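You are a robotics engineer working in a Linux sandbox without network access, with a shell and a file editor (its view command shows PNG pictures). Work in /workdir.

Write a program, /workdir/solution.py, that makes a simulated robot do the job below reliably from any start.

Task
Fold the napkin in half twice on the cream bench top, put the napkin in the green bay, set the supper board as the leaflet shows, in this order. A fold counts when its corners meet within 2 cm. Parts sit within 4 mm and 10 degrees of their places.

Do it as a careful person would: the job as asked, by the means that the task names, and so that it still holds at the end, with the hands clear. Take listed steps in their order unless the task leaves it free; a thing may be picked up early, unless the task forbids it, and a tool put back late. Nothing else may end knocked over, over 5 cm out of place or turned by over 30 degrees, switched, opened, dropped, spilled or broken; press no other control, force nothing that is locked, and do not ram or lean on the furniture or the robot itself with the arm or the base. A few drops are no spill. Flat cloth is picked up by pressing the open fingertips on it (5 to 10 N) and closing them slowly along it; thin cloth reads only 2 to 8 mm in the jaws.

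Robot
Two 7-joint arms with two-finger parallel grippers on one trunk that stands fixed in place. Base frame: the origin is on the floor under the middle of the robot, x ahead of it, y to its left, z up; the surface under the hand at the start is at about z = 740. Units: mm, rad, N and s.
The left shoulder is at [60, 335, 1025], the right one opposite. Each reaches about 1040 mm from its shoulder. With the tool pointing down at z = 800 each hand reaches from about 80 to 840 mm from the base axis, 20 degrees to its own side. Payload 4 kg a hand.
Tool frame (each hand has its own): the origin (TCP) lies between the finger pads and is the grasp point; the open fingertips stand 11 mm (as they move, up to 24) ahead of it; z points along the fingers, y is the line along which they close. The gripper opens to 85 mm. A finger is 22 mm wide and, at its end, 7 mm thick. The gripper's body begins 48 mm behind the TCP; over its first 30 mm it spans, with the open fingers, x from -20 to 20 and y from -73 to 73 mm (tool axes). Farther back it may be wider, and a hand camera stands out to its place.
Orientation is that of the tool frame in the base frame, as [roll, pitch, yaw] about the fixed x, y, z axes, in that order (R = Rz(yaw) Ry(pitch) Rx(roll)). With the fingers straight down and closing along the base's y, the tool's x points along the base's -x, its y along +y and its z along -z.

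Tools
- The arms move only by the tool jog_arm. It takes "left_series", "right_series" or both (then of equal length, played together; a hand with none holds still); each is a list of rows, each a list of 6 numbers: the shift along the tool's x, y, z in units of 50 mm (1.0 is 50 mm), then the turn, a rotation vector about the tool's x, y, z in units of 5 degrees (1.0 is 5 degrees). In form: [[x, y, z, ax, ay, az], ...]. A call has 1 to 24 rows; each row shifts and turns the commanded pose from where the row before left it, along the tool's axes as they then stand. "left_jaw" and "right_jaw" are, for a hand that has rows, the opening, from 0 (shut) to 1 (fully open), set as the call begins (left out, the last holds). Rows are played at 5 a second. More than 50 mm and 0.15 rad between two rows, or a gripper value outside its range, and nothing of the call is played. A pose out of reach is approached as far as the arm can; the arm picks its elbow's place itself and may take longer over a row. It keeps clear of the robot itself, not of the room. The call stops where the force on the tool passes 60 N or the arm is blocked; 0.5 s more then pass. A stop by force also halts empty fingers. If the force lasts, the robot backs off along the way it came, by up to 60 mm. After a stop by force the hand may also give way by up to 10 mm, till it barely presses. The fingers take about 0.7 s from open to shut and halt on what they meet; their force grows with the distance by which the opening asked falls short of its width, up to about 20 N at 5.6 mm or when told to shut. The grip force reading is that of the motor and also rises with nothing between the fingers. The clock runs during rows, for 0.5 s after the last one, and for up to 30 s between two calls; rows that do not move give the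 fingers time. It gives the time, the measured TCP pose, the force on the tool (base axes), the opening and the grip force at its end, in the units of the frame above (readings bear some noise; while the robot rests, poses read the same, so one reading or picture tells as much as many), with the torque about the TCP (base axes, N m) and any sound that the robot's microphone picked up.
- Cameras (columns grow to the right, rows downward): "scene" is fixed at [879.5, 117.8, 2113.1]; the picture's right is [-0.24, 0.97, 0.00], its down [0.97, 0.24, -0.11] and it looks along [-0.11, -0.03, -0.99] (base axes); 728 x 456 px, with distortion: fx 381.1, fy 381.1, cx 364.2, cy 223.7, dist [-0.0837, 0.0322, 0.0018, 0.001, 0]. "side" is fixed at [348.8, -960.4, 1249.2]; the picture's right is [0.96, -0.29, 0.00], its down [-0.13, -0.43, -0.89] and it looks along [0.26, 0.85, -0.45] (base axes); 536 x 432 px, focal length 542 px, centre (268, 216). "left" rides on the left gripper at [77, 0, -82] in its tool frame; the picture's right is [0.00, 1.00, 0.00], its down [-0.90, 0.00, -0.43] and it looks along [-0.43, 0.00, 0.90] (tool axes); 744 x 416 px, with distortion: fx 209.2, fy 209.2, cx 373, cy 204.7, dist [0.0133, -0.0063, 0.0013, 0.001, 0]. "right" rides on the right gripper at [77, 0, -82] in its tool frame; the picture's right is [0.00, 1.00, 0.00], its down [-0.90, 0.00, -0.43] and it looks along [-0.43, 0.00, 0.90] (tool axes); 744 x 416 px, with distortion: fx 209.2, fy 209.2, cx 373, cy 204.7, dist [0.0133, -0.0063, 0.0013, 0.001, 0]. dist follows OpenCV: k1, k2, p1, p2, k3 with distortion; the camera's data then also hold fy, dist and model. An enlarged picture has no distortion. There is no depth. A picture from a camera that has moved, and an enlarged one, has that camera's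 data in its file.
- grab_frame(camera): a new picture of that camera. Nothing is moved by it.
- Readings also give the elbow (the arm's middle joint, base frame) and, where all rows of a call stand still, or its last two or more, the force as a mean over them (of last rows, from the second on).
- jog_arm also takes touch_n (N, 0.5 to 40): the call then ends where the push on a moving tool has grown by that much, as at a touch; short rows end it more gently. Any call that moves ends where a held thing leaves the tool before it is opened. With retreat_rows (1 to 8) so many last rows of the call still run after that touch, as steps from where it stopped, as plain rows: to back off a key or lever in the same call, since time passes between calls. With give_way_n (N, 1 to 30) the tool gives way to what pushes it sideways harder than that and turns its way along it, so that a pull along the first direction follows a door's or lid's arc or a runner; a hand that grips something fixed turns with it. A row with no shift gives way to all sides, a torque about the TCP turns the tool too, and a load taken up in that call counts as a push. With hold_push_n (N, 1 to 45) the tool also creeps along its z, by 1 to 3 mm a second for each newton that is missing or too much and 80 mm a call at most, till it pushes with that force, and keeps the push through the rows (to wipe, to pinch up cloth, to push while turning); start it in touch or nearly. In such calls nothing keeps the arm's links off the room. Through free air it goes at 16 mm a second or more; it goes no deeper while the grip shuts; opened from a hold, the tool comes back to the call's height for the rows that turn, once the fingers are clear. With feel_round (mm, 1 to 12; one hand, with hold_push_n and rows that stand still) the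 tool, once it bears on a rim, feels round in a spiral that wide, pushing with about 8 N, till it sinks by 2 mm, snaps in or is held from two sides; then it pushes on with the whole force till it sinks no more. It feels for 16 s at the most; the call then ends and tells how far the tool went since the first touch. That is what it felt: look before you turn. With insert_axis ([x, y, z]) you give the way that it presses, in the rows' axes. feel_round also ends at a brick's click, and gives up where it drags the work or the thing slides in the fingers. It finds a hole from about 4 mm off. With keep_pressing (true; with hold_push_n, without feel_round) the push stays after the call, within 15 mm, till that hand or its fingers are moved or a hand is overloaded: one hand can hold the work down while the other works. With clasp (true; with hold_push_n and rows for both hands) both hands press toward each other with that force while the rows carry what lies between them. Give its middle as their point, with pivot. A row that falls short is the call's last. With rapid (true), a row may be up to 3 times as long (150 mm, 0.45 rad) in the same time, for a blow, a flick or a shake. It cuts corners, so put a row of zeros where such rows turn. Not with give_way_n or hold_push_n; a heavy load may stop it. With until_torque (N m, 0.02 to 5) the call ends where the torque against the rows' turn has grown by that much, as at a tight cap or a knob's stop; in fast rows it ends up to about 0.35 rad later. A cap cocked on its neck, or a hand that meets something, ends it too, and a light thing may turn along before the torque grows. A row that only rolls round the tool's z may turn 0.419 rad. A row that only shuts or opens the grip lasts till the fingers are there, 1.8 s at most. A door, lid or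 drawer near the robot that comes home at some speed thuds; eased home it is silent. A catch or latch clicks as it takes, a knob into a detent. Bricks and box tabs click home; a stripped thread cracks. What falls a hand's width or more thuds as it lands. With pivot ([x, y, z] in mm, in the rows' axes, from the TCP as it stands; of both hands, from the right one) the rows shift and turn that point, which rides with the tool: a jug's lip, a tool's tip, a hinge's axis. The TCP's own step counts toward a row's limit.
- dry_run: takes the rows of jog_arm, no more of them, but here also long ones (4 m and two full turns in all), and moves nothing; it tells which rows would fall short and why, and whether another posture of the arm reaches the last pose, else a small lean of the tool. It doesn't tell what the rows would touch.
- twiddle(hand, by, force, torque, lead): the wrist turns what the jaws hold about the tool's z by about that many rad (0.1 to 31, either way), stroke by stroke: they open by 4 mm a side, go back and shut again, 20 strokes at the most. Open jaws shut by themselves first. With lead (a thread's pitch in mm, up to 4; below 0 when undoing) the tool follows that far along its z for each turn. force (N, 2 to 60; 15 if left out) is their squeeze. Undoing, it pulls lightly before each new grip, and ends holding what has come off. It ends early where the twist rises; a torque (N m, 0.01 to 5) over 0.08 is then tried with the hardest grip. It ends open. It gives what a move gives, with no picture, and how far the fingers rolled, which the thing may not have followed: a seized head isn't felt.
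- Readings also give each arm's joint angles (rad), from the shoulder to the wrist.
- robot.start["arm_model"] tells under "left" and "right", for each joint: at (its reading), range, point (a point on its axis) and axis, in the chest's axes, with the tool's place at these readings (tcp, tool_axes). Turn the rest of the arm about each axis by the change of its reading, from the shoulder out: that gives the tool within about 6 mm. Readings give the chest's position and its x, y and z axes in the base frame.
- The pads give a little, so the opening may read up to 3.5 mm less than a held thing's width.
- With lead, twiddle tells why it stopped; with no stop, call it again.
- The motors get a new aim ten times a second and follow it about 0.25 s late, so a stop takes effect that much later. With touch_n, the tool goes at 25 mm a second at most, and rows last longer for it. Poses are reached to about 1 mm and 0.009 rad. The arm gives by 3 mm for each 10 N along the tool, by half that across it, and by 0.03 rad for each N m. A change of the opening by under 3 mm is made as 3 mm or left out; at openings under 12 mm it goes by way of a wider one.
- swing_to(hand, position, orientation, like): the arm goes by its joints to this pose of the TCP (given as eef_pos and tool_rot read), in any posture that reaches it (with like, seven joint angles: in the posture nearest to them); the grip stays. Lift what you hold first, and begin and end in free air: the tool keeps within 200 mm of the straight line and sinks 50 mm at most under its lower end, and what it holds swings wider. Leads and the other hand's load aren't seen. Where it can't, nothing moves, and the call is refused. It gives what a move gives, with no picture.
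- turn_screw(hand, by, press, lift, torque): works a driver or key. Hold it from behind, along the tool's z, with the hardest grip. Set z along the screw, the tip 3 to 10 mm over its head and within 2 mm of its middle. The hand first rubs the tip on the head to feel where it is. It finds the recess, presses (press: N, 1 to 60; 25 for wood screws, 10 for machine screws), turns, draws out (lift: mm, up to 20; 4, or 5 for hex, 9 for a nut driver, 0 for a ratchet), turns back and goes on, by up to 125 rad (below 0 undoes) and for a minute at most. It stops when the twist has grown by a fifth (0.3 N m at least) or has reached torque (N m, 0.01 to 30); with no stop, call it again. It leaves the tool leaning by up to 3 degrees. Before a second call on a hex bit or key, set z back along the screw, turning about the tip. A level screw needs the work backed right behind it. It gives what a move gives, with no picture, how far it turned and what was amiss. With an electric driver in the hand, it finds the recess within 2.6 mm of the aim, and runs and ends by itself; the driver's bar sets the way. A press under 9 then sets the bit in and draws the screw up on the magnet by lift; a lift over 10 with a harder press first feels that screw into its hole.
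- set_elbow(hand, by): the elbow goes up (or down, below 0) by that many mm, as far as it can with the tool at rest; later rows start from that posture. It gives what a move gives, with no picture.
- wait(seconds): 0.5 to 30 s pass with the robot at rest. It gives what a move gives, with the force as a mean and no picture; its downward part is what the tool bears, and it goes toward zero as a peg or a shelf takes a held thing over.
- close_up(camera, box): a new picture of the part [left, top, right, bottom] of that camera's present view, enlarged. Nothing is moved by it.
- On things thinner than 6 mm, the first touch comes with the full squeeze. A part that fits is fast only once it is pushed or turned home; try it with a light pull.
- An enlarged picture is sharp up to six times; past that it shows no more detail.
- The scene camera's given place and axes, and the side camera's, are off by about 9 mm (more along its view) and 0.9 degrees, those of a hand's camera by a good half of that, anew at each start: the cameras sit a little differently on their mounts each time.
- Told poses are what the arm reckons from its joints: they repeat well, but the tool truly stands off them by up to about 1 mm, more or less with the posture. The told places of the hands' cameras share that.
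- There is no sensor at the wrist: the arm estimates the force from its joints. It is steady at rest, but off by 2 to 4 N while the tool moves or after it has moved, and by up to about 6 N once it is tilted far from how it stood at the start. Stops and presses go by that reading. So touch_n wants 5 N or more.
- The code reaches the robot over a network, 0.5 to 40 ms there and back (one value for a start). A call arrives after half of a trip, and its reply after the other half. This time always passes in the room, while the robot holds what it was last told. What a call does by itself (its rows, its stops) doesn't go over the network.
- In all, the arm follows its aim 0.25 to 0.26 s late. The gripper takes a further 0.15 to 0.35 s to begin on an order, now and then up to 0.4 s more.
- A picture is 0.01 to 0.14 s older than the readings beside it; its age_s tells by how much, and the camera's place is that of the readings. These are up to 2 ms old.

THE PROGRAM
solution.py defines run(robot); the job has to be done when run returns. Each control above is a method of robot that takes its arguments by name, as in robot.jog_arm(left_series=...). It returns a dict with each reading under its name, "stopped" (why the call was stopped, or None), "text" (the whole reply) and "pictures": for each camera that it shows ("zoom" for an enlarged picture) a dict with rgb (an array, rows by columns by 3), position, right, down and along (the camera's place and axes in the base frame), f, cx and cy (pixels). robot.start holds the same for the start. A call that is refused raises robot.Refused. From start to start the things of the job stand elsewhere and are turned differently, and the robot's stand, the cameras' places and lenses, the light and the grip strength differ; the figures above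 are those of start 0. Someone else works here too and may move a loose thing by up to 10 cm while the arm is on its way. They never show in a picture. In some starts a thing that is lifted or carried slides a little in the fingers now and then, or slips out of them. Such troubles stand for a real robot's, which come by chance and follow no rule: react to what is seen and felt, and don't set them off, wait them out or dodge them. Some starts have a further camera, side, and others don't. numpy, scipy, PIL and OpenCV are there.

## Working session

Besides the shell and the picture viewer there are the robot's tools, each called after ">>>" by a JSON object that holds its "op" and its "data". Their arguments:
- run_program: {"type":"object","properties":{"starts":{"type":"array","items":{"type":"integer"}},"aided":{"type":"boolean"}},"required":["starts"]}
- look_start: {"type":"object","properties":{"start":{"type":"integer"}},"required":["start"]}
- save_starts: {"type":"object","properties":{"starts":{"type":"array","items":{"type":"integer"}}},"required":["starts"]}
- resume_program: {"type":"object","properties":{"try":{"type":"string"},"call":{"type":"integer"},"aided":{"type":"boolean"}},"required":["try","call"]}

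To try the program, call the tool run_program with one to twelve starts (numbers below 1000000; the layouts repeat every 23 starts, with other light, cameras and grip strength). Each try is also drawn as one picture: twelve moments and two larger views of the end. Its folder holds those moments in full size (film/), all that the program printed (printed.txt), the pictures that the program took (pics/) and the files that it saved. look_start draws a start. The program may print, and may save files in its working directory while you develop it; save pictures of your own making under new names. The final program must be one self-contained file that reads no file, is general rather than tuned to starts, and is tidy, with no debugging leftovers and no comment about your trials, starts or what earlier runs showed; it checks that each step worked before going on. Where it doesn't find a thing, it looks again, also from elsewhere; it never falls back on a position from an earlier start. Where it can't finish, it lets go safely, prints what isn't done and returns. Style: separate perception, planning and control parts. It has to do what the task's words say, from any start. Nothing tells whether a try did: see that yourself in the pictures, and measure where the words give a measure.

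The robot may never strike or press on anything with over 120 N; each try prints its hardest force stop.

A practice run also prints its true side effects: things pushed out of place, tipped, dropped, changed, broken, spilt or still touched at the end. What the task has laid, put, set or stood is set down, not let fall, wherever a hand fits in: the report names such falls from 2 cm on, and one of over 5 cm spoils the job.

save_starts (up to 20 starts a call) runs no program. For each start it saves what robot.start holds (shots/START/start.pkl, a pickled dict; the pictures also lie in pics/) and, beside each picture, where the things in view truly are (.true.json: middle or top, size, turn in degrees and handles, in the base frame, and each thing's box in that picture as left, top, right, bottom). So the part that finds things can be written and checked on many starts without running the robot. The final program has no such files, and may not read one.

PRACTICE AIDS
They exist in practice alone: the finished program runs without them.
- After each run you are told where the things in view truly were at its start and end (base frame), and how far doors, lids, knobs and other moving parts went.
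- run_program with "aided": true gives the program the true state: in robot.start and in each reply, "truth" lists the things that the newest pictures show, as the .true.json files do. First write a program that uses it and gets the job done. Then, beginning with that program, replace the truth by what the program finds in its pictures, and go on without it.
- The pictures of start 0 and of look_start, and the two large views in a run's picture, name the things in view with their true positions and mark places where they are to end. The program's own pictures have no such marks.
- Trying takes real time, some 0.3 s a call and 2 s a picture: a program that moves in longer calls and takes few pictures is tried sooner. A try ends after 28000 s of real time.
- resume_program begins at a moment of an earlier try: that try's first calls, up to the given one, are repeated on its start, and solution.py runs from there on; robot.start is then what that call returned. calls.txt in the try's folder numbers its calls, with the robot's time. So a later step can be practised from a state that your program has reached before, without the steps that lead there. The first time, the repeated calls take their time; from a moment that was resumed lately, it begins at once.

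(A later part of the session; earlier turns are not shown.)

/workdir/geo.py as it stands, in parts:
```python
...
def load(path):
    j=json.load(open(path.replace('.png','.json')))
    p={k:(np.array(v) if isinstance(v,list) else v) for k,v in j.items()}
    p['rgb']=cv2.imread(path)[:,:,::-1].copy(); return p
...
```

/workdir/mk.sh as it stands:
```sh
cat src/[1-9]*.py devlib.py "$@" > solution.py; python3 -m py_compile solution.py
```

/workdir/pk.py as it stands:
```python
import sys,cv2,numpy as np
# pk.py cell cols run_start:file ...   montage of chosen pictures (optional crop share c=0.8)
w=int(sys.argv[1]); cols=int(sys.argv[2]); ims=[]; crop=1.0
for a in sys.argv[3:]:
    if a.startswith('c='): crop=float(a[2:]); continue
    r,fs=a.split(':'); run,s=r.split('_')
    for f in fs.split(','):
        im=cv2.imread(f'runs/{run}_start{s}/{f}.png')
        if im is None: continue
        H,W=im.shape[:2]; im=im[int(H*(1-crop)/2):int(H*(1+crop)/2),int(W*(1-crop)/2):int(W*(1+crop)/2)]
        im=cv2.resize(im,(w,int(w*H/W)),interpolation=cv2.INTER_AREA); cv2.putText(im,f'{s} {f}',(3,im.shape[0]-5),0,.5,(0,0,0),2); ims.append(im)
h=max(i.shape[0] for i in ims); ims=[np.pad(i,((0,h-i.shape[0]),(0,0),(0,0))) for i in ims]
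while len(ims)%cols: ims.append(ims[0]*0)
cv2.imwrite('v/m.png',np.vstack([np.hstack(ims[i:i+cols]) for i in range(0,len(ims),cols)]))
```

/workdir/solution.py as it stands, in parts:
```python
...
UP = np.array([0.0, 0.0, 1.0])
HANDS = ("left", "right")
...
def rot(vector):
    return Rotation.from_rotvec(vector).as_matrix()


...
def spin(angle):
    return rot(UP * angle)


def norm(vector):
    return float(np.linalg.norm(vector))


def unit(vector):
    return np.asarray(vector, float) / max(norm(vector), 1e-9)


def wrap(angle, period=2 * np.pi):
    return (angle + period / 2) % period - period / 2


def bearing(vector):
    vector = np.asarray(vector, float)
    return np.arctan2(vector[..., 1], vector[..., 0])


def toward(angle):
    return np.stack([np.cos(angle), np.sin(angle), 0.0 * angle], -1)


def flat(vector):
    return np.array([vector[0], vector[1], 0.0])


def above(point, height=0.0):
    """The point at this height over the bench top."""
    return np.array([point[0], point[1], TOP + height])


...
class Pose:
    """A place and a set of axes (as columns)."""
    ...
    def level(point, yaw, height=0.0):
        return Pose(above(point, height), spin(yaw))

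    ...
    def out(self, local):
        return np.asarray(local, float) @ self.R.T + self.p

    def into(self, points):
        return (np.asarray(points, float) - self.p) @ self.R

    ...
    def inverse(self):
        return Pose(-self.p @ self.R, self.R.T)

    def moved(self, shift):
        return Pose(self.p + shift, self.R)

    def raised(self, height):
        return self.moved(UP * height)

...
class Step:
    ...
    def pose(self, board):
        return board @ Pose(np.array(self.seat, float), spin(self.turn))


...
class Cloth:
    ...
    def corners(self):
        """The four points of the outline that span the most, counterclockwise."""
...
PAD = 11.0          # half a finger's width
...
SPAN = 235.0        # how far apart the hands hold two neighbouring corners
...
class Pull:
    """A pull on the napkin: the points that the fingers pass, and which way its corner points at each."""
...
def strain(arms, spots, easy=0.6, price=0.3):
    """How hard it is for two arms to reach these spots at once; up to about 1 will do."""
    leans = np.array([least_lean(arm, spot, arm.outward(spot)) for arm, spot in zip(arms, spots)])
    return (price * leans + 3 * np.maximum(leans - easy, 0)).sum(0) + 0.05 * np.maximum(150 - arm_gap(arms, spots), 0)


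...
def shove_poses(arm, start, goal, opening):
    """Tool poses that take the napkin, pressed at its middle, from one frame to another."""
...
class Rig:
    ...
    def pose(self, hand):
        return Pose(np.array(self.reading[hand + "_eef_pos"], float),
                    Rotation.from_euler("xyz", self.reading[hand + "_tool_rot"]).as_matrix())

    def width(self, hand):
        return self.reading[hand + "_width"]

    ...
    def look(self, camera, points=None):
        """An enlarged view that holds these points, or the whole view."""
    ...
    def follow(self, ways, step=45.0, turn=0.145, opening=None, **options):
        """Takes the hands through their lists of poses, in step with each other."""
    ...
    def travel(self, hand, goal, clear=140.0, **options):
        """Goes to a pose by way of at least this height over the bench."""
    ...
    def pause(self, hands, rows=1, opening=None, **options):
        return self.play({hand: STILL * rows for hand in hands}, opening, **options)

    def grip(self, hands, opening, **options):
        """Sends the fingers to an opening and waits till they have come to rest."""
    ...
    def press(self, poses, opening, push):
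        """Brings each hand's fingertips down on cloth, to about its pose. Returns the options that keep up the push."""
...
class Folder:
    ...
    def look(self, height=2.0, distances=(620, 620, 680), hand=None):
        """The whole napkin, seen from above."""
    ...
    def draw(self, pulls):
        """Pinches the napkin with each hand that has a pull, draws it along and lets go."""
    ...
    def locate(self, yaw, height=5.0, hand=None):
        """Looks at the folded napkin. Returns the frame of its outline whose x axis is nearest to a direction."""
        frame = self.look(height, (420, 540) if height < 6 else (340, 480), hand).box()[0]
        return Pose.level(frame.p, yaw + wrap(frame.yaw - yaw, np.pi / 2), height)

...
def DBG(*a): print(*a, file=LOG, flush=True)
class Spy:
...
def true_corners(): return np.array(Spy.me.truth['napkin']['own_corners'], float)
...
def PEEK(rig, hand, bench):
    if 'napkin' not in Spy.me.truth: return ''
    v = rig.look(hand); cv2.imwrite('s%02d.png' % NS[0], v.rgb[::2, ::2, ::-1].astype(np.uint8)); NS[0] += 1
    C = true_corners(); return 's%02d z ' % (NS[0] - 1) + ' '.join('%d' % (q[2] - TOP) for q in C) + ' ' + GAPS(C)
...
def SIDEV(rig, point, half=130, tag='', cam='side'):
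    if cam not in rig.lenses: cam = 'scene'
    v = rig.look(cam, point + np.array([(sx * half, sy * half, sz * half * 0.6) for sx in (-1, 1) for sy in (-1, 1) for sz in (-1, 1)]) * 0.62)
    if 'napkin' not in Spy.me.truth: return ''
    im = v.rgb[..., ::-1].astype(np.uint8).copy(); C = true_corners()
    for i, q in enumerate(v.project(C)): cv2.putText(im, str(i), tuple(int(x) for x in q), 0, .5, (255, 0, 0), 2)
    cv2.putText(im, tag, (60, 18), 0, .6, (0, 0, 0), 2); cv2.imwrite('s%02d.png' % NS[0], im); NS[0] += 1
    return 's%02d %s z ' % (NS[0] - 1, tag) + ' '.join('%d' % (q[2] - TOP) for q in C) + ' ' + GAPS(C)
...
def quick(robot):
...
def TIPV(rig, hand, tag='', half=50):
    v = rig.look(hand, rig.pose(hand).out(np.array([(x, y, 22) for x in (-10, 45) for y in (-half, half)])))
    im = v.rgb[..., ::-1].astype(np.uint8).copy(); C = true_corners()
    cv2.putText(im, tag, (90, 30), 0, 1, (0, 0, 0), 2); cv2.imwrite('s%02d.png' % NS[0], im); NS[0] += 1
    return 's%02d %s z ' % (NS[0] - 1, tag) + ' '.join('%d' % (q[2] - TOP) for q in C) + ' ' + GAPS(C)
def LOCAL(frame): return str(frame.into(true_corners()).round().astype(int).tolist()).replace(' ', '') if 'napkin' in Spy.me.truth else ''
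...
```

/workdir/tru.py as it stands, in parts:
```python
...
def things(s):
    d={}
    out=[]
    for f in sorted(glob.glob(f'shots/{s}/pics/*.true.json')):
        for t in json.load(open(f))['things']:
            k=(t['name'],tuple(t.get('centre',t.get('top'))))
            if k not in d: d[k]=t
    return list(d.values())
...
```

```bash
cd /workdir; cat src/5_planning.py; cat e82.py; python3 - <<'E'
import pickle
s=pickle.load(open('shots/0/start.pkl','rb'))
import pprint
pprint.pprint(s['arm_model'],width=170,compact=True)
E
```

```text
# ======================================================================================
# Planning
# ======================================================================================

OPENING = 85.0
WRIST = 310.0       # from the TCP back to the wrist
REACH = 715.0       # the farthest that the wrist should be from the shoulder
PAD = 11.0          # half a finger's width
HOVER = 75.0        # how far over its grasp a hand stops to look
SPARE = 12.0        # how much wider than a part the fingers open


def tip_length(opening):
    """How far the fingertips stand ahead of the TCP."""
    return float(np.interp(opening, (0, 25, 42, 64, 85), (23.9, 23.9, 22.0, 17.6, 11.0)))


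def tool_axes(side, lean=0.0, roll=0.0):
    """Fingers down and the camera toward `side`; a lean points the fingers that way too."""
    return spin(side) @ rot([roll, 0, 0]) @ rot([0, -lean, 0]) @ np.diag([1.0, -1.0, -1.0])


class Arm:
    """What an arm can reach."""

    def __init__(self, model, chest):
        self.shoulder = np.array(model["point"][1]) + chest
        self.roll_sign = np.sign(np.dot(model["axis"][6], model["tool_axes"][2]))

    def stretch(self, pose):
        return norm(pose.out([0, 0, -WRIST]) - self.shoulder)

    def reaches(self, *poses):
        return all(self.stretch(pose) < REACH for pose in poses)

    def outward(self, point):
        return bearing(point - self.shoulder)

    def way(self, start, goal, last_joint):
        """Poses from start to goal that roll the wrist the way which keeps it off its stops."""
        change = Rotation.from_matrix(start.R.T @ goal.R).as_quat()
        twist = wrap(2 * np.arctan2(change[2], change[3]))
        swing = rotvec(start.R.T @ goal.R @ spin(-twist))
        drift = wrap(self.outward(goal.p) - self.outward(start.p))
        twist = min((twist, twist - np.sign(twist) * 2 * np.pi),
                    key=lambda turn: abs(last_joint + self.roll_sign * (turn + drift)))
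        count = int(1 + np.hypot(twist, norm(swing)) / 0.28)
        return [Pose(start.p + share * (goal.p - start.p), start.R @ rot(share * swing) @ spin(share * twist))
                for share in np.arange(1, count + 1) / count]

    def rest_pose(self):
        side = np.sign(self.shoulder[1]) * 0.75
        return Pose(above(self.shoulder + 370 * toward(side), 360), tool_axes(side, 0.2))

    def vantage(self, camera, point, distance, turn=0.0, lean=0.44, aim=0.12):
        """A tool pose whose camera faces the point from about this far, leaning as much as it must."""
        side = self.outward(point)
        for extra in np.arange(0, 0.9, 0.04):
            axes = rot(-(lean + extra) * toward(side + np.pi / 2)) @ tool_axes(side + turn)
            sight = axes @ camera.R @ unit([0, -aim, 1])
            pose = Pose(point - distance * sight - axes @ camera.p, axes)
            if self.reaches(pose):
                break
        while not self.reaches(pose):
            pose = pose.moved(-10 * toward(side))
        return pose


def gripper_points(opening):
    """Points on the outside of the fingers, the gripper's body and the camera, in the tool frame."""
    tip, half = tip_length(opening), opening / 2
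    sections = [(PAD, half, tip), (PAD, half + 7, tip), (PAD, half + 12, tip - 12), (PAD, half + 13, tip - 30),
                (18, half + 28, tip - 48), (20, 25, -48), (20, 73, -55), (38, 60, -90)]
    points = [(sx * x, sy * y, z) for x, y, z in sections for sx in (-1, 0, 1) for sy in (-1, 1)]
    points += [(x, y, z) for x, z in ((50, -72), (75, -64), (100, -72)) for y in (-24, 0, 24)]
    return np.array(points, float)


def columns(part):
    """Rows of x, y, radius and top z of upright cylinders that hold a part."""
    kind, pose = part.kind, part.pose
    if kind is CARROT:
        centres = pose.out([(x, 0, 9) for x in np.linspace(-45, 45, 7)])
        return np.c_[centres[:, :2], np.linspace(15, 10, 7), centres[:, 2] + np.linspace(17, 7, 7)]
    centres = pose.out([(0, 0, h) for h in np.linspace(0, kind.height, 4)])
    top = centres[:, 2].max() + kind.radius * norm(pose.R[:2, 2])
    return np.c_[centres[:, :2], np.full(4, kind.radius), np.full(4, top)]


class Surroundings:
    """The things that a hand has to keep clear of."""

    def __init__(self, bench, board, parts):
        self.bench, self.board = bench, board
        self.columns = np.vstack([np.array([[0.0, 0.0, 0.0, 0.0]])] + [columns(part) for part in parts])

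    def clearance(self, points):
        """The least distance from these points to the parts, the board and its bay."""
        aside = np.linalg.norm(points[:, None, :2] - self.columns[:, :2], axis=2) - self.columns[:, 2]
        least = np.maximum(aside, points[:, None, 2] - self.columns[:, 3]).min()
        local = self.board.into(points)
        for middle, half, top in (((0, 0), BOARD_HALF, DECK - 4), (BAY_MIDDLE[:2], (BAY_HALF + 6,) * 2, BAY_WALL + 6)):
            aside = (np.abs(local[:, :2] - middle) - half).max(1)
            least = min(least, np.maximum(aside, local[:, 2] - top).min())
        return float(least)

    def cost(self, points):
        """Grows as the points come near a thing, or near the leaflet at the back of the bench."""
        local = self.bench.into(points)
        beyond = max(0.0, np.max(local[:, 0] - 0.3 * local[:, 2]) - 30)
        clearance = self.clearance(points)
        return 0.03 * max(0.0, 12 - clearance) + 0.5 * max(0.0, 3 - clearance) + 0.01 * beyond

    def carrying_height(self, start, goal, load, least):
        """The lowest lift over the goal at which tool and load pass clear of everything."""
        for lift in np.arange(least, 200, 8.0):
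            ends = [Pose(np.r_[pose.p[:2], goal.p[2] + lift], pose.R) for pose in (start, goal)]
            way = [ends[0].blend(ends[1], share).out(load) for share in np.linspace(0, 1, 40)]
            if ends[0].p[2] > start.p[2] + 15 and self.clearance(np.vstack(way)) > 12:
                break
        return float(lift)


def grip_on(kind, side, lean, roll=0.0):
    """The tool's pose in a part's frame when it holds that part."""
    axes = tool_axes(side, lean, roll)
    tip = tip_length(kind.grip_width)
    contact = np.array([-np.clip(20 * np.sin(lean), -5, 5), 0, tip - 4])
    if kind is CARROT:
        pose = Pose(np.array([-4.0, 0, 9.6]) - axes @ contact, axes)
    else:
        pose = Pose(-axes @ contact, axes)
    lowest = pose.out(gripper_points(kind.grip_width + SPARE * (kind is CARROT))[:12])[:, 2].min()
    if kind is CARROT:
        return pose.raised(np.clip(1.5 - lowest, -2, 2))
    return pose.raised(kind.grip_height - lowest)


@dataclass
class Transfer:
    """How a part is taken to its seat: by which hand and grip, and how it is turned at each end."""
    kind: Kind
    hand: str
    grip: Pose
    pick_yaw: float
    seat_turn: float

    def grasp(self, part):
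        return Pose(part.pose.p, spin(self.pick_yaw)) @ self.grip


def plan_transfer(arms, world, part, seat):
    """The plainest way to take a part to its seat that is within reach and clear of other things."""
    kind = part.kind
    points = gripper_points(kind.grip_width + SPARE)
    if kind is CARROT:
        grips = [(side, lean, roll) for side in (0, np.pi) for lean in np.radians(np.arange(-30, 41, 10))
                 for roll in np.radians(np.arange(-30, 31, 5))]
    else:
        grips = [(0, lean, 0) for lean in np.radians(np.arange(0, 41, 4))]

    def rate(arm, grip, spot, yaw):
        tool = Pose(spot, spin(yaw)) @ grip
        off = wrap(tool.yaw - arm.outward(spot))
        if abs(off) > 2.4 or not arm.reaches(tool, tool.raised(70)):
            return np.inf
        return 0.12 * off ** 2 + world.cost(tool.out(points))

    best, best_cost = None, np.inf
    for side, lean, roll in sorted(grips, key=lambda grip: abs(grip[1]) + 3 * abs(grip[2])):
        effort = abs(lean) + 3 * abs(roll)
        if effort > best_cost:
            break
        grip = grip_on(kind, side, lean, roll)
        for hand, arm in arms.items():
            turns = [0.0] if kind is CARROT else np.radians(np.arange(0, 360, 6))
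            picks = [rate(arm, grip, part.pose.p, part.pose.yaw + turn) for turn in turns]
            places = [rate(arm, grip, seat.p, seat.yaw + turn) for turn in turns]
            costs = effort + np.add.outer(picks, places)
            if kind.period:
                costs[np.abs(wrap(np.subtract.outer(turns, turns), kind.period)) > 0.01] = np.inf
            pick, place = np.unravel_index(np.argmin(costs), costs.shape)
            if costs[pick, place] < best_cost:
                best_cost = costs[pick, place]
                best = Transfer(kind, hand, grip, part.pose.yaw + turns[pick], turns[place])
    if best is None:
        raise Failure(f"the {kind.name} is out of reach")
    return best


def hem_take(f, frame, side, reach, xs, flap, opening, kind='pinch', push=8):
    rig = f.rig
    marks = [above(frame.out([x, side * (reach - flap), 0])) for x in xs]
    leans = [float(least_lean(arm, m, np.array(frame.yaw), opening)) for arm, m in zip(f.arms, marks)]
    leans[0] = max(leans)
    pinches = [fingertips(m, tool_axes(frame.yaw, l)) for m, l in zip(marks, leans)]
    DBG('take', np.degrees(leans), LOCAL(frame))
    todo = dict(zip(f.hands, pinches))
    for k in range(3):
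        if kind == 'pinch': rig.pinch(todo, opening + 4 * k, push)
        else: rig.pleat(todo, opening + 4 * k, 14, push)
        todo = {h: p for h, p in todo.items() if not rig.holds(h)}
        if not todo: break
    return marks, pinches
def page(f, frame, side, marks, pinches, run, level, spread=0):
    rig = f.rig; back = -side * frame.R[:, 1]
    marks2 = [m + s * spread / 2 * frame.R[:, 0] for m, s in zip(marks, (-1, 1))]
    stages = ([(0.1, 40, 0)], [(0.25, 85, 0.1), (0.5, 108, 0.3)], [(0.7, 92, 0.5), (0.87, 55, 0.7)], [(0.96, 28, 0.7), (1, 18, 0.7)])
    for k, st in enumerate(stages):
        rig.follow({h: [held_pose(arm, p.into(m), m2 + back * run * s + UP * z, rot(t * np.cross(UP, back)) @ p.R, 4) for s, z, t in st]
                    for h, arm, p, m, m2 in zip(f.hands, f.arms, pinches, marks, marks2)}, step=16, turn=0.08)
        rig.pause(HANDS, 2)
        DBG(' at', k, [rig.width(h) for h in f.hands], k != 2 and SIDEV(rig, above(np.mean(marks, 0) + back * run * st[-1][0], st[-1][1] / 2), 200), LOCAL(frame))
        if k == 0: DBG('  ', TIPV(rig, f.hands[1]))
    rig.slip_off(HANDS)
    DBG(' off', SIDEV(rig, above(np.mean(marks, 0) + back * run, 10), 200), LOCAL(frame))
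    def at(d, z): return {h: [held_pose(arm, p.into(m), m2 + back * (run + d) + UP * z, p.R, 4)] for h, arm, p, m, m2 in zip(f.hands, f.arms, pinches, marks, marks2)}
    rig.follow(at(-25, 45), opening=0); rig.follow(at(-25, level), step=12); rig.follow(at(45, level), step=10); rig.follow(at(55, 60))
    DBG(' brushed', SIDEV(rig, above(np.mean(marks, 0) + back * run, 10), 200), LOCAL(frame))

def lay_fold(f, frame, side, marks, pinches, a, w, b, top, tag=''):
    rig = f.rig; out = side * frame.R[:, 1]; Lf = 308 - a - w / 2
    def go(points, step=20):
        rig.follow({h: [held_pose(arm, p.into(m), q[i], p.R, 4) for q in points] for i, (h, arm, p, m) in enumerate(zip(f.hands, f.arms, pinches, marks))}, step=step, turn=0.08)
    def path(stops): return [[m + out * (u - 70) + UP * z for m in marks] for u, z in stops]
    go(path([(50, 40), (0, 160), (-20, Lf + 25), (45, Lf + 25)]), 25); rig.pause(HANDS, 3)
    DBG(' hang', [rig.width(h) for h in f.hands], SIDEV(rig, above(np.mean(marks, 0), 150), 330), LOCAL(frame))
    go(path([(5, Lf + 2), (-45, Lf - 12), (-105, 0.75 * Lf), (-160, 0.52 * Lf), (-210, 90)]), 18); rig.pause(HANDS, 2)
    DBG(' laid', SIDEV(rig, above(np.mean(marks, 0) - 150 * out, 40), 260), LOCAL(frame))
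    def targets():
        C = true_corners(); low = [i for i in range(4) if i not in top]; P = sorted(C[low], key=lambda c: frame.into(c)[0])
        along = unit(flat(P[1] - P[0])); o = np.cross(UP, along) * side; mid = above(np.mean(P, 0)); half = norm(marks[1] - marks[0]) / 2
        return [mid + s * half * along - o * (a + w / 2) for s in (-1, 1)], o
    T, o = targets()
    go([[t + o * u + UP * z for t in T] for u, z in ((-115, 100), (-60, 80), (-20, 40))], 16); rig.pause(HANDS, 2)
    DBG(' near', SIDEV(rig, above(np.mean(T, 0), 20), 200), LOCAL(frame))
    T, o = targets()
    go([[t + o * u + UP * z for t in T] for u, z in ((-4, 22), (0, 14))], 10)
    for h in f.hands: rig.touch(h, rig.pose(h).raised(-22), 20)
    hold = dict(hold_push_n=5, insert_axis=rig.downward(*HANDS)); rig.pause(HANDS, 2, **hold)
    DBG(' down', [(rig.pose(h).out(p.into(m)) - t).round(1) for h, p, m, t in zip(f.hands, pinches, marks, T)], SIDEV(rig, above(np.mean(T, 0), 10), 200), LOCAL(frame))
    last = 2
    for width in np.linspace(14, w + 6, 5):
        rig.follow({h: [rig.pose(h).moved(o * (width - last) / 2)] for h in HANDS}, step=(width - last) / 4 + 0.01, opening=width, **hold); last = width
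    rig.follow({h: [rig.pose(h).raised(70)] for h in HANDS}, step=20)
    DBG(' off', SIDEV(rig, above(np.mean(T, 0), 10), 200), LOCAL(frame))
    return np.mean(T, 0) - 30 * o
def run(robot):
    rig, f = quick(robot)
    cloth = f.look(); frame, effort = fold_frame(f.arms, fit_square(cloth.corners()))
    side = min((-1, 1), key=lambda s: norm(frame.out([-130, s * 140, 0]) - f.arms[0].shoulder))
    reach = np.mean([cloth.chord(frame.along(x).turned(side * np.pi / 2))[1] for x in (-120, 120)])
    a, w = 26, 38
    top = [i for i, c in enumerate(frame.into(true_corners())) if c[1] * side > 0]
    marks, pinches = hem_take(f, frame, side, reach, (-131, 131), a, w)
    f.middle = lay_fold(f, frame, side, marks, pinches, a, w, 23, top)
    strip = f.locate(frame.yaw + side * np.pi / 2); DBG('FOLD1', Spy.me.n, LOCAL(frame))
    goal = Pose.level(frame.p, min((frame.yaw, frame.yaw + np.pi), key=lambda y: abs(wrap(y - strip.yaw)) - 0.1 * (y == frame.yaw)), 5)
    strip = f.bring(strip, goal); DBG('TURNED', Spy.me.n, LOCAL(strip))
    fr = Pose.level(strip.p, frame.yaw + wrap(strip.yaw - frame.yaw, np.pi)); cloth = f.cloth
    r = np.mean([cloth.chord(fr.along(x).turned(side * np.pi / 2)) for x in (-50, 50)], 0)
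    a, w = 26, 42
    marks, pinches = hem_take(f, fr, side, r[1], (-54, 54), a, w, 'pleat')
    page(f, fr, side, marks, pinches, r.sum() - 2 * a - w + 5, 13)
    f.middle = fr.p; f.locate(fr.yaw, 8); DBG('FOLD2', Spy.me.n, LOCAL(fr))
{'left': {'at': [-0.08343, 0.34767, -0.39759, 1.51041, 0.13648, 1.31179, 2.81452],
          'axis': [[0.0, 0.0, -1.0], [-0.0833, 0.9965, 0.0], [0.3395, 0.0284, 0.9402], [0.286, 0.9491, -0.1319], [0.9149, -0.3114, -0.2567], [0.3221, 0.9467, -0.0005],
                   [-0.0008, -0.0002, -1.0]],
          'point': [[60.0, 330.0, -128.4], [59.6, 335.4, 0.0], [130.4, 347.7, 197.8], [200.1, 347.6, 396.4], [388.9, 276.6, 343.8], [485.8, 243.5, 316.6],
                    [485.6, 243.3, 149.1]],
          'range': [[-3.05433, 3.05433], [-2.19911, 2.19911], [-3.05433, 3.05433], [0.03491, 2.53073], [-3.05433, 3.05433], [-2.04204, 2.04204], [-3.05433, 3.05433]],
          'slides': [False, False, False, False, False, False, False],
          'tcp': [485.5, 243.3, 7.1],
          'tool_axes': [[-1.0, 0.0008, 0.0008], [0.0008, 1.0, -0.0002], [-0.0008, -0.0002, -1.0]]},
 'right': {'at': [-0.18256, 0.55868, -0.83409, 1.41529, 0.41417, 1.34687, 2.47523],
           'axis': [[0.0, 0.0, 1.0], [0.1815, 0.9834, 0.0], [-0.5212, 0.0962, -0.848], [-0.4957, 0.7747, 0.3926], [-0.7671, -0.6025, 0.2205], [-0.6177, 0.7864, 0.0],
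                    [-0.0013, -0.001, 1.0]],
           'point': [[60.0, -330.0, -128.4], [59.0, -335.3, 0.0], [167.5, -361.8, 178.4], [274.0, -377.1, 359.3], [430.7, -246.6, 315.8], [511.9, -182.6, 292.5],
                     [512.0, -182.3, 125.0]],
           'range': [[-3.05433, 3.05433], [-2.19911, 2.19911], [-3.05433, 3.05433], [0.03491, 2.53073], [-3.05433, 3.05433], [-2.04204, 2.04204], [-3.05433, 3.05433]],
           'slides': [False, False, False, False, False, False, False],
           'tcp': [512.2, -182.2, -17.0],
           'tool_axes': [[-1.0, 0.0005, -0.0013], [0.0005, 1.0, 0.001], [0.0013, 0.001, -1.0]]}}
```

View /workdir/start0/pics/000_side.png

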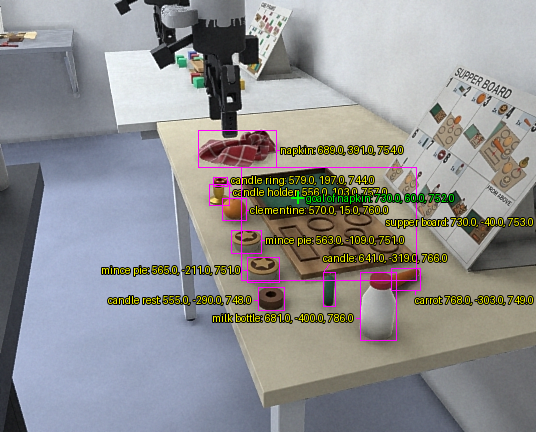

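View /workdir/start0/pics/000_scene.png

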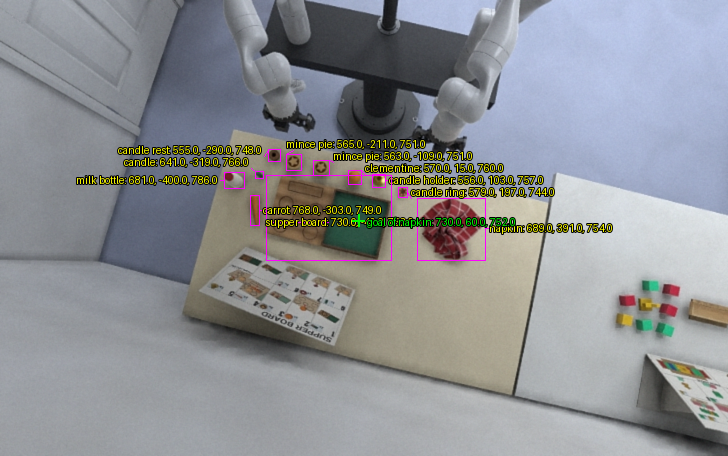

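```bash
cd /workdir
sed -n 1,75p src/8_job_board.py; grep -n "^def \|^class \|    def " src/3_perception.py; python3 - <<'E'
from tru import *
import numpy as np
for s in range(23):
    T=things(s)
    b=[t for t in (T.values() if isinstance(T,dict) else T) if t['name']=='cream bench top'][0]
    a=np.radians(b['yaw']+90); R=np.array([[np.cos(a),-np.sin(a)],[np.sin(a),np.cos(a)]])
    f=lambda p:((np.array(p[:2])-b['top'][:2])@R).round().astype(int).tolist()
    near=[(t['name'][:9],f(t['centre'])) for t in (T.values() if isinstance(T,dict) else T) if 'centre' in t and f(t['centre'])[1]>0 and f(t['centre'])[1]<590 and t['name'] not in('cream bench top',)]
    print(s,round(b['yaw']),'L',f([60,335]),'R',f([60,-335]),near)
E
```

```text
# ======================================================================================
# The job
# ======================================================================================

class Workplace:
    """Finds the bench and the board, and calibrates the hands' cameras on the board."""

    def __init__(self, rig):
        self.rig = rig
        rig.rest(*HANDS)
        rough = self.search_board()
        seats = rough.out([105, 0, DECK])
        self.near, self.far = sorted(HANDS, key=lambda hand: norm(seats - rig.arms[hand].shoulder))
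        self.board = self.calibrate(rough)
        self.bench = self.locate_bench()

    def search_board(self):
        rig = self.rig
        board = find_board(rig.look("scene"))
        for hand, side in ((hand, side) for side in (0.0, 0.7, -0.7) for hand in HANDS):
            if board is not None:
                return board
            spot = above(rig.arms[hand].shoulder + 650 * toward(side))
            board = find_board(rig.view_from_above(hand, spot, 520, 600))
            rig.rest(hand)
        raise Failure("the supper board was not found")

    def overview(self, hand, board):
        """A view of the whole board, from which the camera's colour cast is taken."""
        rig = self.rig
        view = rig.view_from_above(hand, board.p, 420, 200)
        rig.tints[hand] += bench_colour(view, board) - BENCH_COLOUR
        return view

    def calibrate(self, board):
        rig, hand = self.rig, self.near
        for _ in range(3):
            views = [self.overview(hand, board)]
            board = find_board(views[0]) or board
            board, _, _ = fit_board(views, board, rig.mounts[hand], (16, 8))
            seats = board.out([105, 0, DECK])
            views += [rig.view_from_above(hand, seats, 260, 105, turn, lean)
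                      for turn, lean in ((0, 0.25), (1.2, 0.1), (-1.2, 0.1))]
            board, mount, agree = fit_board(views, board, rig.mounts[hand], (12, 8, 4, 3, 2), free_mount=True)
            if agree > 700:
                break
        else:
            raise Failure("the hand's camera could not be calibrated on the board")
        rig.mounts[hand] = mount
        rig.rest(hand)
        views = [self.overview(self.far, board), rig.view_from_above(self.far, board.p, 300, 140, lean=0.3)]
        _, mount, agree = fit_board(views, board, np.zeros(6), (16, 10, 6, 3, 2), False, True)
        if agree > 250:
            rig.mounts[self.far] = mount
        rig.rest(self.far)
        return board

    def locate_bench(self):
        """The bench from the fixed camera, shifted by that camera's error at the board."""
        view = self.rig.look("scene")
        seen = find_board(view) or self.board
        self.rig.tints["scene"] += bench_colour(view, seen) - BENCH_COLOUR
        return find_bench(view, seen).moved(self.board.p - seen.p)

    def refit_board(self, view, hand):
        """Follows the board, which is loose, in a view of a part of it. Returns whether it showed."""
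        for reaches, enough in (((3, 2), 90), ((12, 6, 3, 2), 160)):
            board, _, agree = fit_board([view], self.board, self.rig.mounts[hand], reaches)
            DBG("  refit", reaches, agree, board.p - self.board.p)
            if agree > enough:
                self.board = board
                return True
        return False


8:class View:
11:    def __init__(self, picture, mount, tint):
23:    def remount(self, mount):
26:    def project(self, points):
30:    def rays(self, pixels):
35:    def ground(self, pixels, z):
41:    def pixel_size(self, point):
44:    def sample(self, image, points):
50:    def mask(self, colour):
72:def grid(frame, half_x, half_y, step):
79:def disc(diameter):
86:def find_board(view):
98:    def wood(yaw):
109:def bench_colour(view, board):
125:def find_bench(view, board):
131:    def best_at(yaw, step):
147:def board_edges():
151:    def circle(x, y, radius, sign):
155:    def box(x, y, half, sign, upper, lower, sides=((1, 0), (0, 1), (-1, 0), (0, -1))):
176:def edge_points(view, board, edges):
185:def snap_edges(view, board, reach):
201:def fit_board(views, board, mount, reaches, free_board=True, free_mount=False):
210:    def apply(values):
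216:    def misses(values, matches):
240:class Blob:
248:def blobs(view, kind):
267:def nudged(kind, pose, motions, amounts):
274:def fit_blob(view, kind, pose, blob, motions):
278:    def misses(amounts):
287:def outline(view, points, count=60):
301:def snap_outlines(view, kind, pose, reach):
322:def fit_outlines(view, kind, pose, motions, reaches=(2.5, 1.5, 1.0)):
331:        def misses(amounts):
342:def star_turn(view, kind, pose):
354:def resting_motions(kind):
358:def sliding_motions(kind, tool):
364:def surround(part, margin):
369:def shows_colour(view, part):
376:def track_part(view, part, motions):
388:def with_star_turn(view, part):
396:def floor_height(board, point):
401:def find_parts(view, board):
0 -90 L [-780, 205] R [-780, -465] [('napkin', [-151, 261]), ('candle ri', [-261, 67])]
1 -45 L [-561, 165] R [-1034, -309] [('napkin', [-144, 270])]
2 -90 L [-780, 305] R [-780, -365] [('napkin', [-187, 258]), ('clementin', [-264, 74]), ('candle ri', [-152, 82])]
3 -90 L [-780, 355] R [-780, -315] [('napkin', [-198, 258]), ('candle ho', [-275, 102]), ('candle ri', [-260, 7])]
4 -90 L [-780, 355] R [-780, -315] [('napkin', [-181, 306]), ('mince pie', [-265, 88]), ('candle ri', [-164, 92])]
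5 -135 L [-1085, 249] R [-611, -225] [('napkin', [-107, 252]), ('candle ri', [-286, 50])]
6 -90 L [-780, 205] R [-780, -465] [('napkin', [-186, 254]), ('candle ho', [-265, 91])]
7 -90 L [-780, 405] R [-780, -265] [('napkin', [-191, 262]), ('candle ri', [-270, 35])]
8 -90 L [-780, 205] R [-780, -465] [('napkin', [-180, 273]), ('candle ho', [-283, 32])]
9 -90 L [-780, 205] R [-780, -465] [('napkin', [-148, 263]), ('candle ri', [-235, 85])]
10 -90 L [-780, 305] R [-780, -365] [('napkin', [-166, 209]), ('candle ri', [-306, 36])]
11 -90 L [-780, 305] R [-780, -365] [('napkin', [-146, 246])]
12 -90 L [-780, 305] R [-780, -365] [('napkin', [-179, 283]), ('candle ri', [-303, 19])]
13 -90 L [-780, 355] R [-780, -315] [('napkin', [-178, 199]), ('candle ri', [-324, 51])]
14 -90 L [-780, 305] R [-780, -365] [('napkin', [-146, 221]), ('candle ri', [-321, 65])]
15 -90 L [-780, 205] R [-780, -465] [('napkin', [-162, 250]), ('candle ri', [-278, 102])]
16 -90 L [-780, 305] R [-780, -365] [('napkin', [-187, 275]), ('candle ri', [-263, 53])]
17 -90 L [-780, 355] R [-780, -315] [('napkin', [-196, 280]), ('clementin', [-268, 59])]
18 -90 L [-780, 405] R [-780, -265] [('napkin', [-158, 298]), ('candle ri', [-295, 110])]
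19 -135 L [-1034, 250] R [-561, -224] [('napkin', [-185, 267]), ('candle ri', [-238, 102])]
20 -45 L [-561, 115] R [-1034, -359] [('napkin', [-115, 263])]
21 -90 L [-780, 405] R [-780, -265] [('napkin', [-145, 207])]
22 -90 L [-780, 305] R [-780, -365] [('napkin', [-161, 249]), ('candle ri', [-263, 88])]
```

```bash
cd /workdir; cat > facelib.py <<'E'
def edge_axes(yaw, swing, tilt, hand):
    inner = 1.0 if hand == 'right' else -1.0
    return spin(yaw) @ rot([0, tilt, 0]) @ spin(swing) @ np.array([[0, 0, 1], [inner, 0, 0], [0, inner, 0]])
def tip_pose(point, axes): return Pose(point - 23.9 * axes[:, 2], axes)
def EDGE(f): return f.place.bench @ Pose(np.array([-345.0, 0, 0]), np.eye(3))
def pinch_hang(f, centre, L=275, over=28):
    rig = f.rig; E = EDGE(f)
    cloth = f.look(); corners = cloth.corners()
    edges = list(zip(corners, corners[1:] + corners[:1]))
    edge = min(edges, key=lambda e: strain(f.pair, [t.spot for t in e]) + abs(wrap(bearing(e[1].p - e[0].p) - E.yaw + np.pi / 2)))
    spots = np.array([tip.spot for tip in edge]); first = spots.mean(0); yaw = E.yaw + np.pi
    turn = wrap(bearing(spots[1] - spots[0]) - np.pi / 2 - yaw)
    top = E.out([0, centre, 0])
    stops = [(first + share * (top - first) + height * UP, share) for share, height in ((0, 0), (0, 50), (0.4, 200), (1, 312))]
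    T = L - over
    stops += [(E.out([x, centre, z - 22]), 1) for x, z in ((-50, 320), (-50, L - 60), (30, L - 62), (110, 180), (180, 125), (225, 60), (T - 2, 24))]
    middles, rests = np.array([s[0] for s in stops]), 1 - np.array([s[1] for s in stops])
    spans = SPAN + (norm(spots[1] - spots[0]) - SPAN) * rests
    pulls = [Pull(middles + sign * spans[:, None] / 2 * toward(yaw + np.pi / 2 + turn * rests),
                 tip.outward + wrap(yaw + sign * np.pi / 4 - tip.outward) * (1 - rests)) for sign, tip in zip((-1, 1), edge)]
    return dict(zip(HANDS, pulls))
def slide_to_edge(f, centre, over=28):
    rig = f.rig; E = EDGE(f)
    C = true_corners(); C = sorted(sorted(C, key=lambda c: E.into(c)[0])[:2], key=lambda c: -E.into(c)[1])
    along = unit(flat(C[0] - C[1])); inward = np.cross(along, UP)
    starts = [above(c + s * 25 * along + 48 * inward) for c, s in zip(C, (-1, 1))]
    half = norm(starts[0] - starts[1]) / 2
    goals = [E.out([48 - over, centre + s * (half + 3), 0]) for s in (1, -1)]
    ways = {h: shove_poses(rig.arms[h], Pose.level(a, 0), Pose.level(b, 0), 10) for h, a, b in zip(HANDS, starts, goals)}
    hold = rig.press({h: ways[h][0] for h in f.hands}, 10, 6)
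    rig.follow({h: [p.raised(rig.pose(h).p[2] - ways[h][0].p[2]) for p in ways[h][1:]] for h in HANDS}, step=12, turn=0.1, **hold)
    rig.follow({h: [rig.pose(h).raised(90)] for h in HANDS})
def face_take(f, ys, swings, tilt=0.4, opening=70, gap=3.0, shut=0):
    rig = f.rig; E = EDGE(f)
    axes = {h: edge_axes(E.yaw, s, tilt, h) for h, s in zip(HANDS, swings)}
    back = {h: gap + PAD * abs(np.sin(s)) for h, s in zip(HANDS, swings)}
    def at(x, z): return {h: tip_pose(E.out([x - back[h], y, z]), axes[h]) for h, y in zip(HANDS, ys)}
    for h in f.hands: rig.travel(h, at(40, 170)[h], clear=170, opening=opening); DBG('  over', h, rig.pose(h).p - at(40, 170)[h].p, np.round(rig.reading[h + '_joint angles'], 2).tolist())
    for x, z in ((-45, 90), (-45, -12), (0, -8), (0, 1)):
        rig.follow({h: [p] for h, p in at(x, z).items()}, step=20)
        DBG('  at', x, z, [(rig.pose(h).p - at(x, z)[h].p, rig.reading[h + '_ft_force']) for h in HANDS])
    DBG('  open', SIDEV(rig, E.out([0, np.mean(ys), 0]), 200), TIPV(rig, 'left'), LOCAL(E))
    rig.grip(HANDS, shut)
    DBG('  shut', [(rig.width(h), rig.reading[h + '_grasp_force'], rig.reading[h + '_ft_force']) for h in HANDS], TIPV(rig, 'left'), LOCAL(E))
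    return at
def lay_and_fold(f, at, ys, swings, top, L, tag=''):
    rig = f.rig; E = EDGE(f); mid = np.mean(ys)
    held = {h: rig.pose(h).into(true_corners()[i]) for h, i in zip(HANDS, top)}
    def go(stops, step=22):
        rig.follow({h: [at(x, z)[h] for x, z in stops] for h in HANDS}, step=step); rig.pause(HANDS, 2)
        return [rig.width(h) for h in HANDS], [(rig.pose(h).into(true_corners()[i]) - held[h]).round().tolist() for h, i in zip(HANDS, top)] if 0 else ''
    go([(0, 30), (-10, 150), (-40, L + 15)]); DBG(' hang', SIDEV(rig, E.out([-20, mid, 150]), 330), LOCAL(E), [(rig.pose(h).into(true_corners()[i]) - held[h]) for h, i in zip(HANDS, top)])
    go([(-55, L + 15), (-55, L - 55), (40, L - 55), (130, 185), (215, 135), (270, 105)]); DBG(' laid', SIDEV(rig, E.out([130, mid, 60]), 300), LOCAL(E))
    def targets(u, z):
        C = true_corners(); low = sorted((C[i] for i in range(4) if i not in top), key=lambda c: -E.into(c)[1])
        now = [at(0, 0)[h].out(held[h]) for h in HANDS]
        a, b = (Pose.level(np.mean(P, 0), bearing(P[0] - P[1]) - np.pi / 2) for P in (now, low))
        return {h: ((b.along(u) @ a.inverse()) @ at(0, 0)[h]).raised(z) for h in HANDS}
    rig.follow({h: [targets(u, z)[h] for u, z in ((190, 125), (110, 115), (55, 75))] for h in HANDS}, step=18); rig.pause(HANDS, 2)
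    DBG(' near', SIDEV(rig, E.out([80, mid, 30]), 240), PEEK(rig, 'left', E), LOCAL(E))
    rig.follow({h: [targets(u, z)[h] for u, z in ((20, 40), (0, 20))] for h in HANDS}, step=12); rig.pause(HANDS, 2)
    DBG(' down', SIDEV(rig, E.out([80, mid, 30]), 240), LOCAL(E), [rig.reading[h + '_ft_force'] for h in HANDS])
    rig.pause(HANDS, 4, 14)
    rig.follow({h: [rig.pose(h).moved(E.R @ [-40, 0, 8]), rig.pose(h).moved(E.R @ [-50, 0, 120])] for h in HANDS}, step=14)
    DBG(' off', SIDEV(rig, E.out([80, mid, 10]), 240), LOCAL(E))
E
cat > e83.py <<'E'
def run(robot):
    rig, f = quick(robot); E = EDGE(f)
    DBG(LOCAL(E))
    f.draw({h: pinch_hang(f, 330)[h] for h in f.hands}) if 0 else None
    pulls = pinch_hang(f, 330); f.draw({h: pulls[h] for h in f.hands})
    DBG('IRONED', Spy.me.n, SIDEV(rig, E.out([100, 330, 0]), 260), LOCAL(E))
    C = true_corners(); top = sorted(sorted(range(4), key=lambda i: E.into(C[i])[0])[:2], key=lambda i: -E.into(C[i])[1])
    over = -E.into(C[top])[:, 0]
    if over.min() < 18 or over.max() > 36:
        slide_to_edge(f, E.into(C[top])[:, 1].mean()); DBG('SLID', Spy.me.n, SIDEV(rig, E.out([100, 330, 0]), 260), LOCAL(E))
    C = true_corners()
    ys = E.into(C[top])[:, 1] + (-16, 20); swings = (-0.2, 0.55)
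    at = face_take(f, ys, swings); DBG('TAKEN', Spy.me.n)
    lay_and_fold(f, at, ys, swings, top, 285)
    f.middle = E.out([90, 330, 0]); f.locate(E.yaw); DBG('FOLD1', Spy.me.n, LOCAL(E))
E
cat facelib.py e83.py > /tmp/x.py; sh mk.sh /tmp/x.py; python3 -c "import ast;ast.parse(open('solution.py').read())"; ls runs | tail -3; cat runs/082_start0/log.txt | head -3
```

```text
080_start0
081_start0
082_start0
o00 t227 n8 0.93  box 300 302 | -91,70,2 -366,209,-2 -235,486,7 44,350,5 
take [20.1  0. ] [[-157,-157,2],[-154,151,-2],[152,156,7],[153,-154,5]]
   press 1.55 [(array([1.5, 2.5, 0.4]), [-3.2, -2.6, 6.3], 20), (array([ 0.6,  0.7, -0.2]), [-0.7, -0.8, 9.0], 0)]
```

>>> {"op": "resume_program", "data": {"try": "051_start0", "call": 120, "aided": true}}

```text
start 0: the program ran to its end; ended at 348 s after 74 calls; force stops 0; side effects: none; picture: runs/083_start0/film.png
truly, at the start (base frame, mm): napkin middle [689.0, 391.0, 754.0], its own corners [[719.0, 417.0, 740.0], [767.0, 352.0, 741.0], [667.0, 270.0, 744.0], [620.0, 516.0, 741.0]], 35% lying open; cream bench top top [840.0, 130.0, 740.0], turned -90.0 degrees; green bay top [730.0, 60.0, 752.0], turned -90.0 degrees; milk bottle middle [681.0, -400.0, 786.0], turned -165.0 degrees; candle holder middle [556.0, 103.0, 757.0], turned 154.0 degrees; clementine middle [570.0, 15.0, 760.0], turned -110.0 degrees; mince pie middle [563.0, -109.0, 751.0], turned -1.0 degrees; mince pie middle [565.0, -211.0, 751.0], turned -168.0 degrees; candle middle [641.0, -319.0, 766.0], turned 61.0 degrees; candle ring middle [579.0, 197.0, 744.0], turned -71.0 degrees; carrot middle [768.0, -303.0, 749.0], turned 20.0 degrees; candle rest middle [555.0, -290.0, 748.0], turned -90.0 degrees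; supper board middle [730.0, -40.0, 753.0], turned -90.0 degrees
truly, at the end (base frame, mm): napkin middle [601.0, 456.0, 743.0], its own corners [[532.0, 301.0, 742.0], [532.0, 302.0, 741.0], [526.0, 608.0, 743.0], [522.0, 612.0, 744.0]], 50% lying open; cream bench top top [840.0, 130.0, 740.0], turned -90.0 degrees; green bay top [730.0, 60.0, 752.0], turned -90.0 degrees; milk bottle middle [681.0, -400.0, 786.0], turned -165.0 degrees; candle holder middle [556.0, 103.0, 757.0], turned 154.0 degrees; clementine middle [570.0, 15.0, 760.0], turned -110.0 degrees; mince pie middle [563.0, -109.0, 751.0], turned -1.0 degrees; mince pie middle [565.0, -211.0, 751.0], turned -168.0 degrees; candle middle [641.0, -319.0, 766.0], turned 61.0 degrees; candle ring middle [579.0, 197.0, 744.0], turned -71.0 degrees; carrot middle [768.0, -303.0, 749.0], turned 20.0 degrees
```

```bash
cd /workdir; cat runs/083_start0/log.txt | cut -c1-260; python3 pk.py 500 3 083_0:s00,s01,s02,s03,s04,s05,s06,s07,s08,s09,s10,s11 2>&1 | tail -2
```

```text
[[254,70,2],[-21,209,-2],[110,486,7],[389,350,5]]
o00 t227 n8 0.93  box 300 302 | -91,70,2 -366,209,-2 -235,486,7 44,350,5 
  draw {'right': [[-332, 222], [-345, 212], [-315, 212], [-100, 212]], 'left': [[-223, 450], [-345, 448], [-315, 448], [-100, 448]]}
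   press 0.8 [(array([ 0.1,  1. , -0.1]), [-2.1, -1.0, 6.9], 29)]
  pinch [('right', 2.3, 7.4)]
   press -0.3 [(array([ 0.7,  0. , -0.9]), [-3.2, -1.8, 7.3], 0)]
  pinch [('left', 2.3, 3.9)]
   drawn [(array([-0. , -0.8, -0.1]), 2.1), (array([-0.5,  0.7,  2.2]), 2.3)]
IRONED 32 s00  z 1 37 10 1  [[-8,181,1],[236,202,37],[212,466,10],[7,494,1]]
   press -0.05 [(array([1.6, 1.5, 1.8]), [-1.7, -1.1, 5.9], 20), (array([0.1, 0.3, 1.3]), [-2.1, -0.2, 6.3], 0)]
SLID 41 s01  z -19 37 8 -14  [[-19,179,-19],[224,205,37],[181,478,8],[-23,495,-14]]
  over right [ 0.1 -0.8  0.6] [1.12, 0.94, -0.08, 1.57, 2.28, 0.78, -1.24]
  over left [-0.1  0.3 -0. ] [-1.86, 1.3, -1.29, 2.05, 0.16, 0.08, 2.81]
  at -45 90 [(array([-0.3, -0.6, -0.2]), [-1.1, 1.0, -0.2]), (array([1. , 0.3, 0.3]), [-1.6, 1.4, -2.0])]
  at -45 -12 [(array([-0.4,  0.3,  0.6]), [-3.0, 1.2, -0.2]), (array([-0.6,  0.7,  0.5]), [-0.5, 0.9, -0.8])]
  at 0 -8 [(array([ 0.1,  0.1, -0. ]), [-1.9, 1.0, 0.4]), (array([-0.3, -1.1, -0.8]), [-1.1, 0.9, 0.4])]
  at 0 1 [(array([ 0.1, -0.8, -0.7]), [-1.1, 2.0, -0.1]), (array([ 0.4, -0.1, -0.1]), [-0.1, 1.7, -0.4])]
  open s02  z -19 37 8 -14  s03  z -19 37 8 -14  [[-19,179,-19],[224,205,37],[181,478,8],[-23,495,-14]]
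  shut [(1.6, 20.4, [-4.5, 0.8, 3.0]), (2.1, 20.1, [-3.1, 2.9, 0.9])] s04  z 1 38 8 9  [[-9,182,1],[235,204,38],[181,478,8],[-22,493,9]]
TAKEN 53
 hang s05  z 299 18 10 305  [[-47,183,299],[-27,180,18],[-10,480,10],[-59,493,305]] [array([-1. ,  0.3, -0.5]), array([-0.2,  0.3, -0.1])]
 laid s06  z 104 1 5 111  [[262,181,104],[48,173,1],[30,478,5],[250,495,111]]
 near s07  z 74 1 5 81  s08 z 74 1 5 81  [[104,174,74],[48,173,1],[31,478,5],[85,485,81]]
 down s09  z 20 3 5 26 10:20 32:21 [[48,171,20],[37,172,3],[31,478,5],[31,481,26]] [[-1.7, 1.7, 0.6], [-0.8, 0.9, -1.2]]
 off s10  z 2 1 3 4 10:1 32:6 [[37,171,2],[37,172,1],[31,478,3],[27,482,4]]
o01 t347 n74 0.48  box 152 308 | -308,171,2 -308,172,1 -314,478,3 -318,482,4 10:1 32:6
FOLD1 74 [[37,171,2],[37,172,1],[31,478,3],[27,482,4]]
[ WARN:0@0.071] global loadsave.cpp:275 findDecoder imread_('runs/083_start0/s11.png'): can't open/read file: check file path/integrity
```

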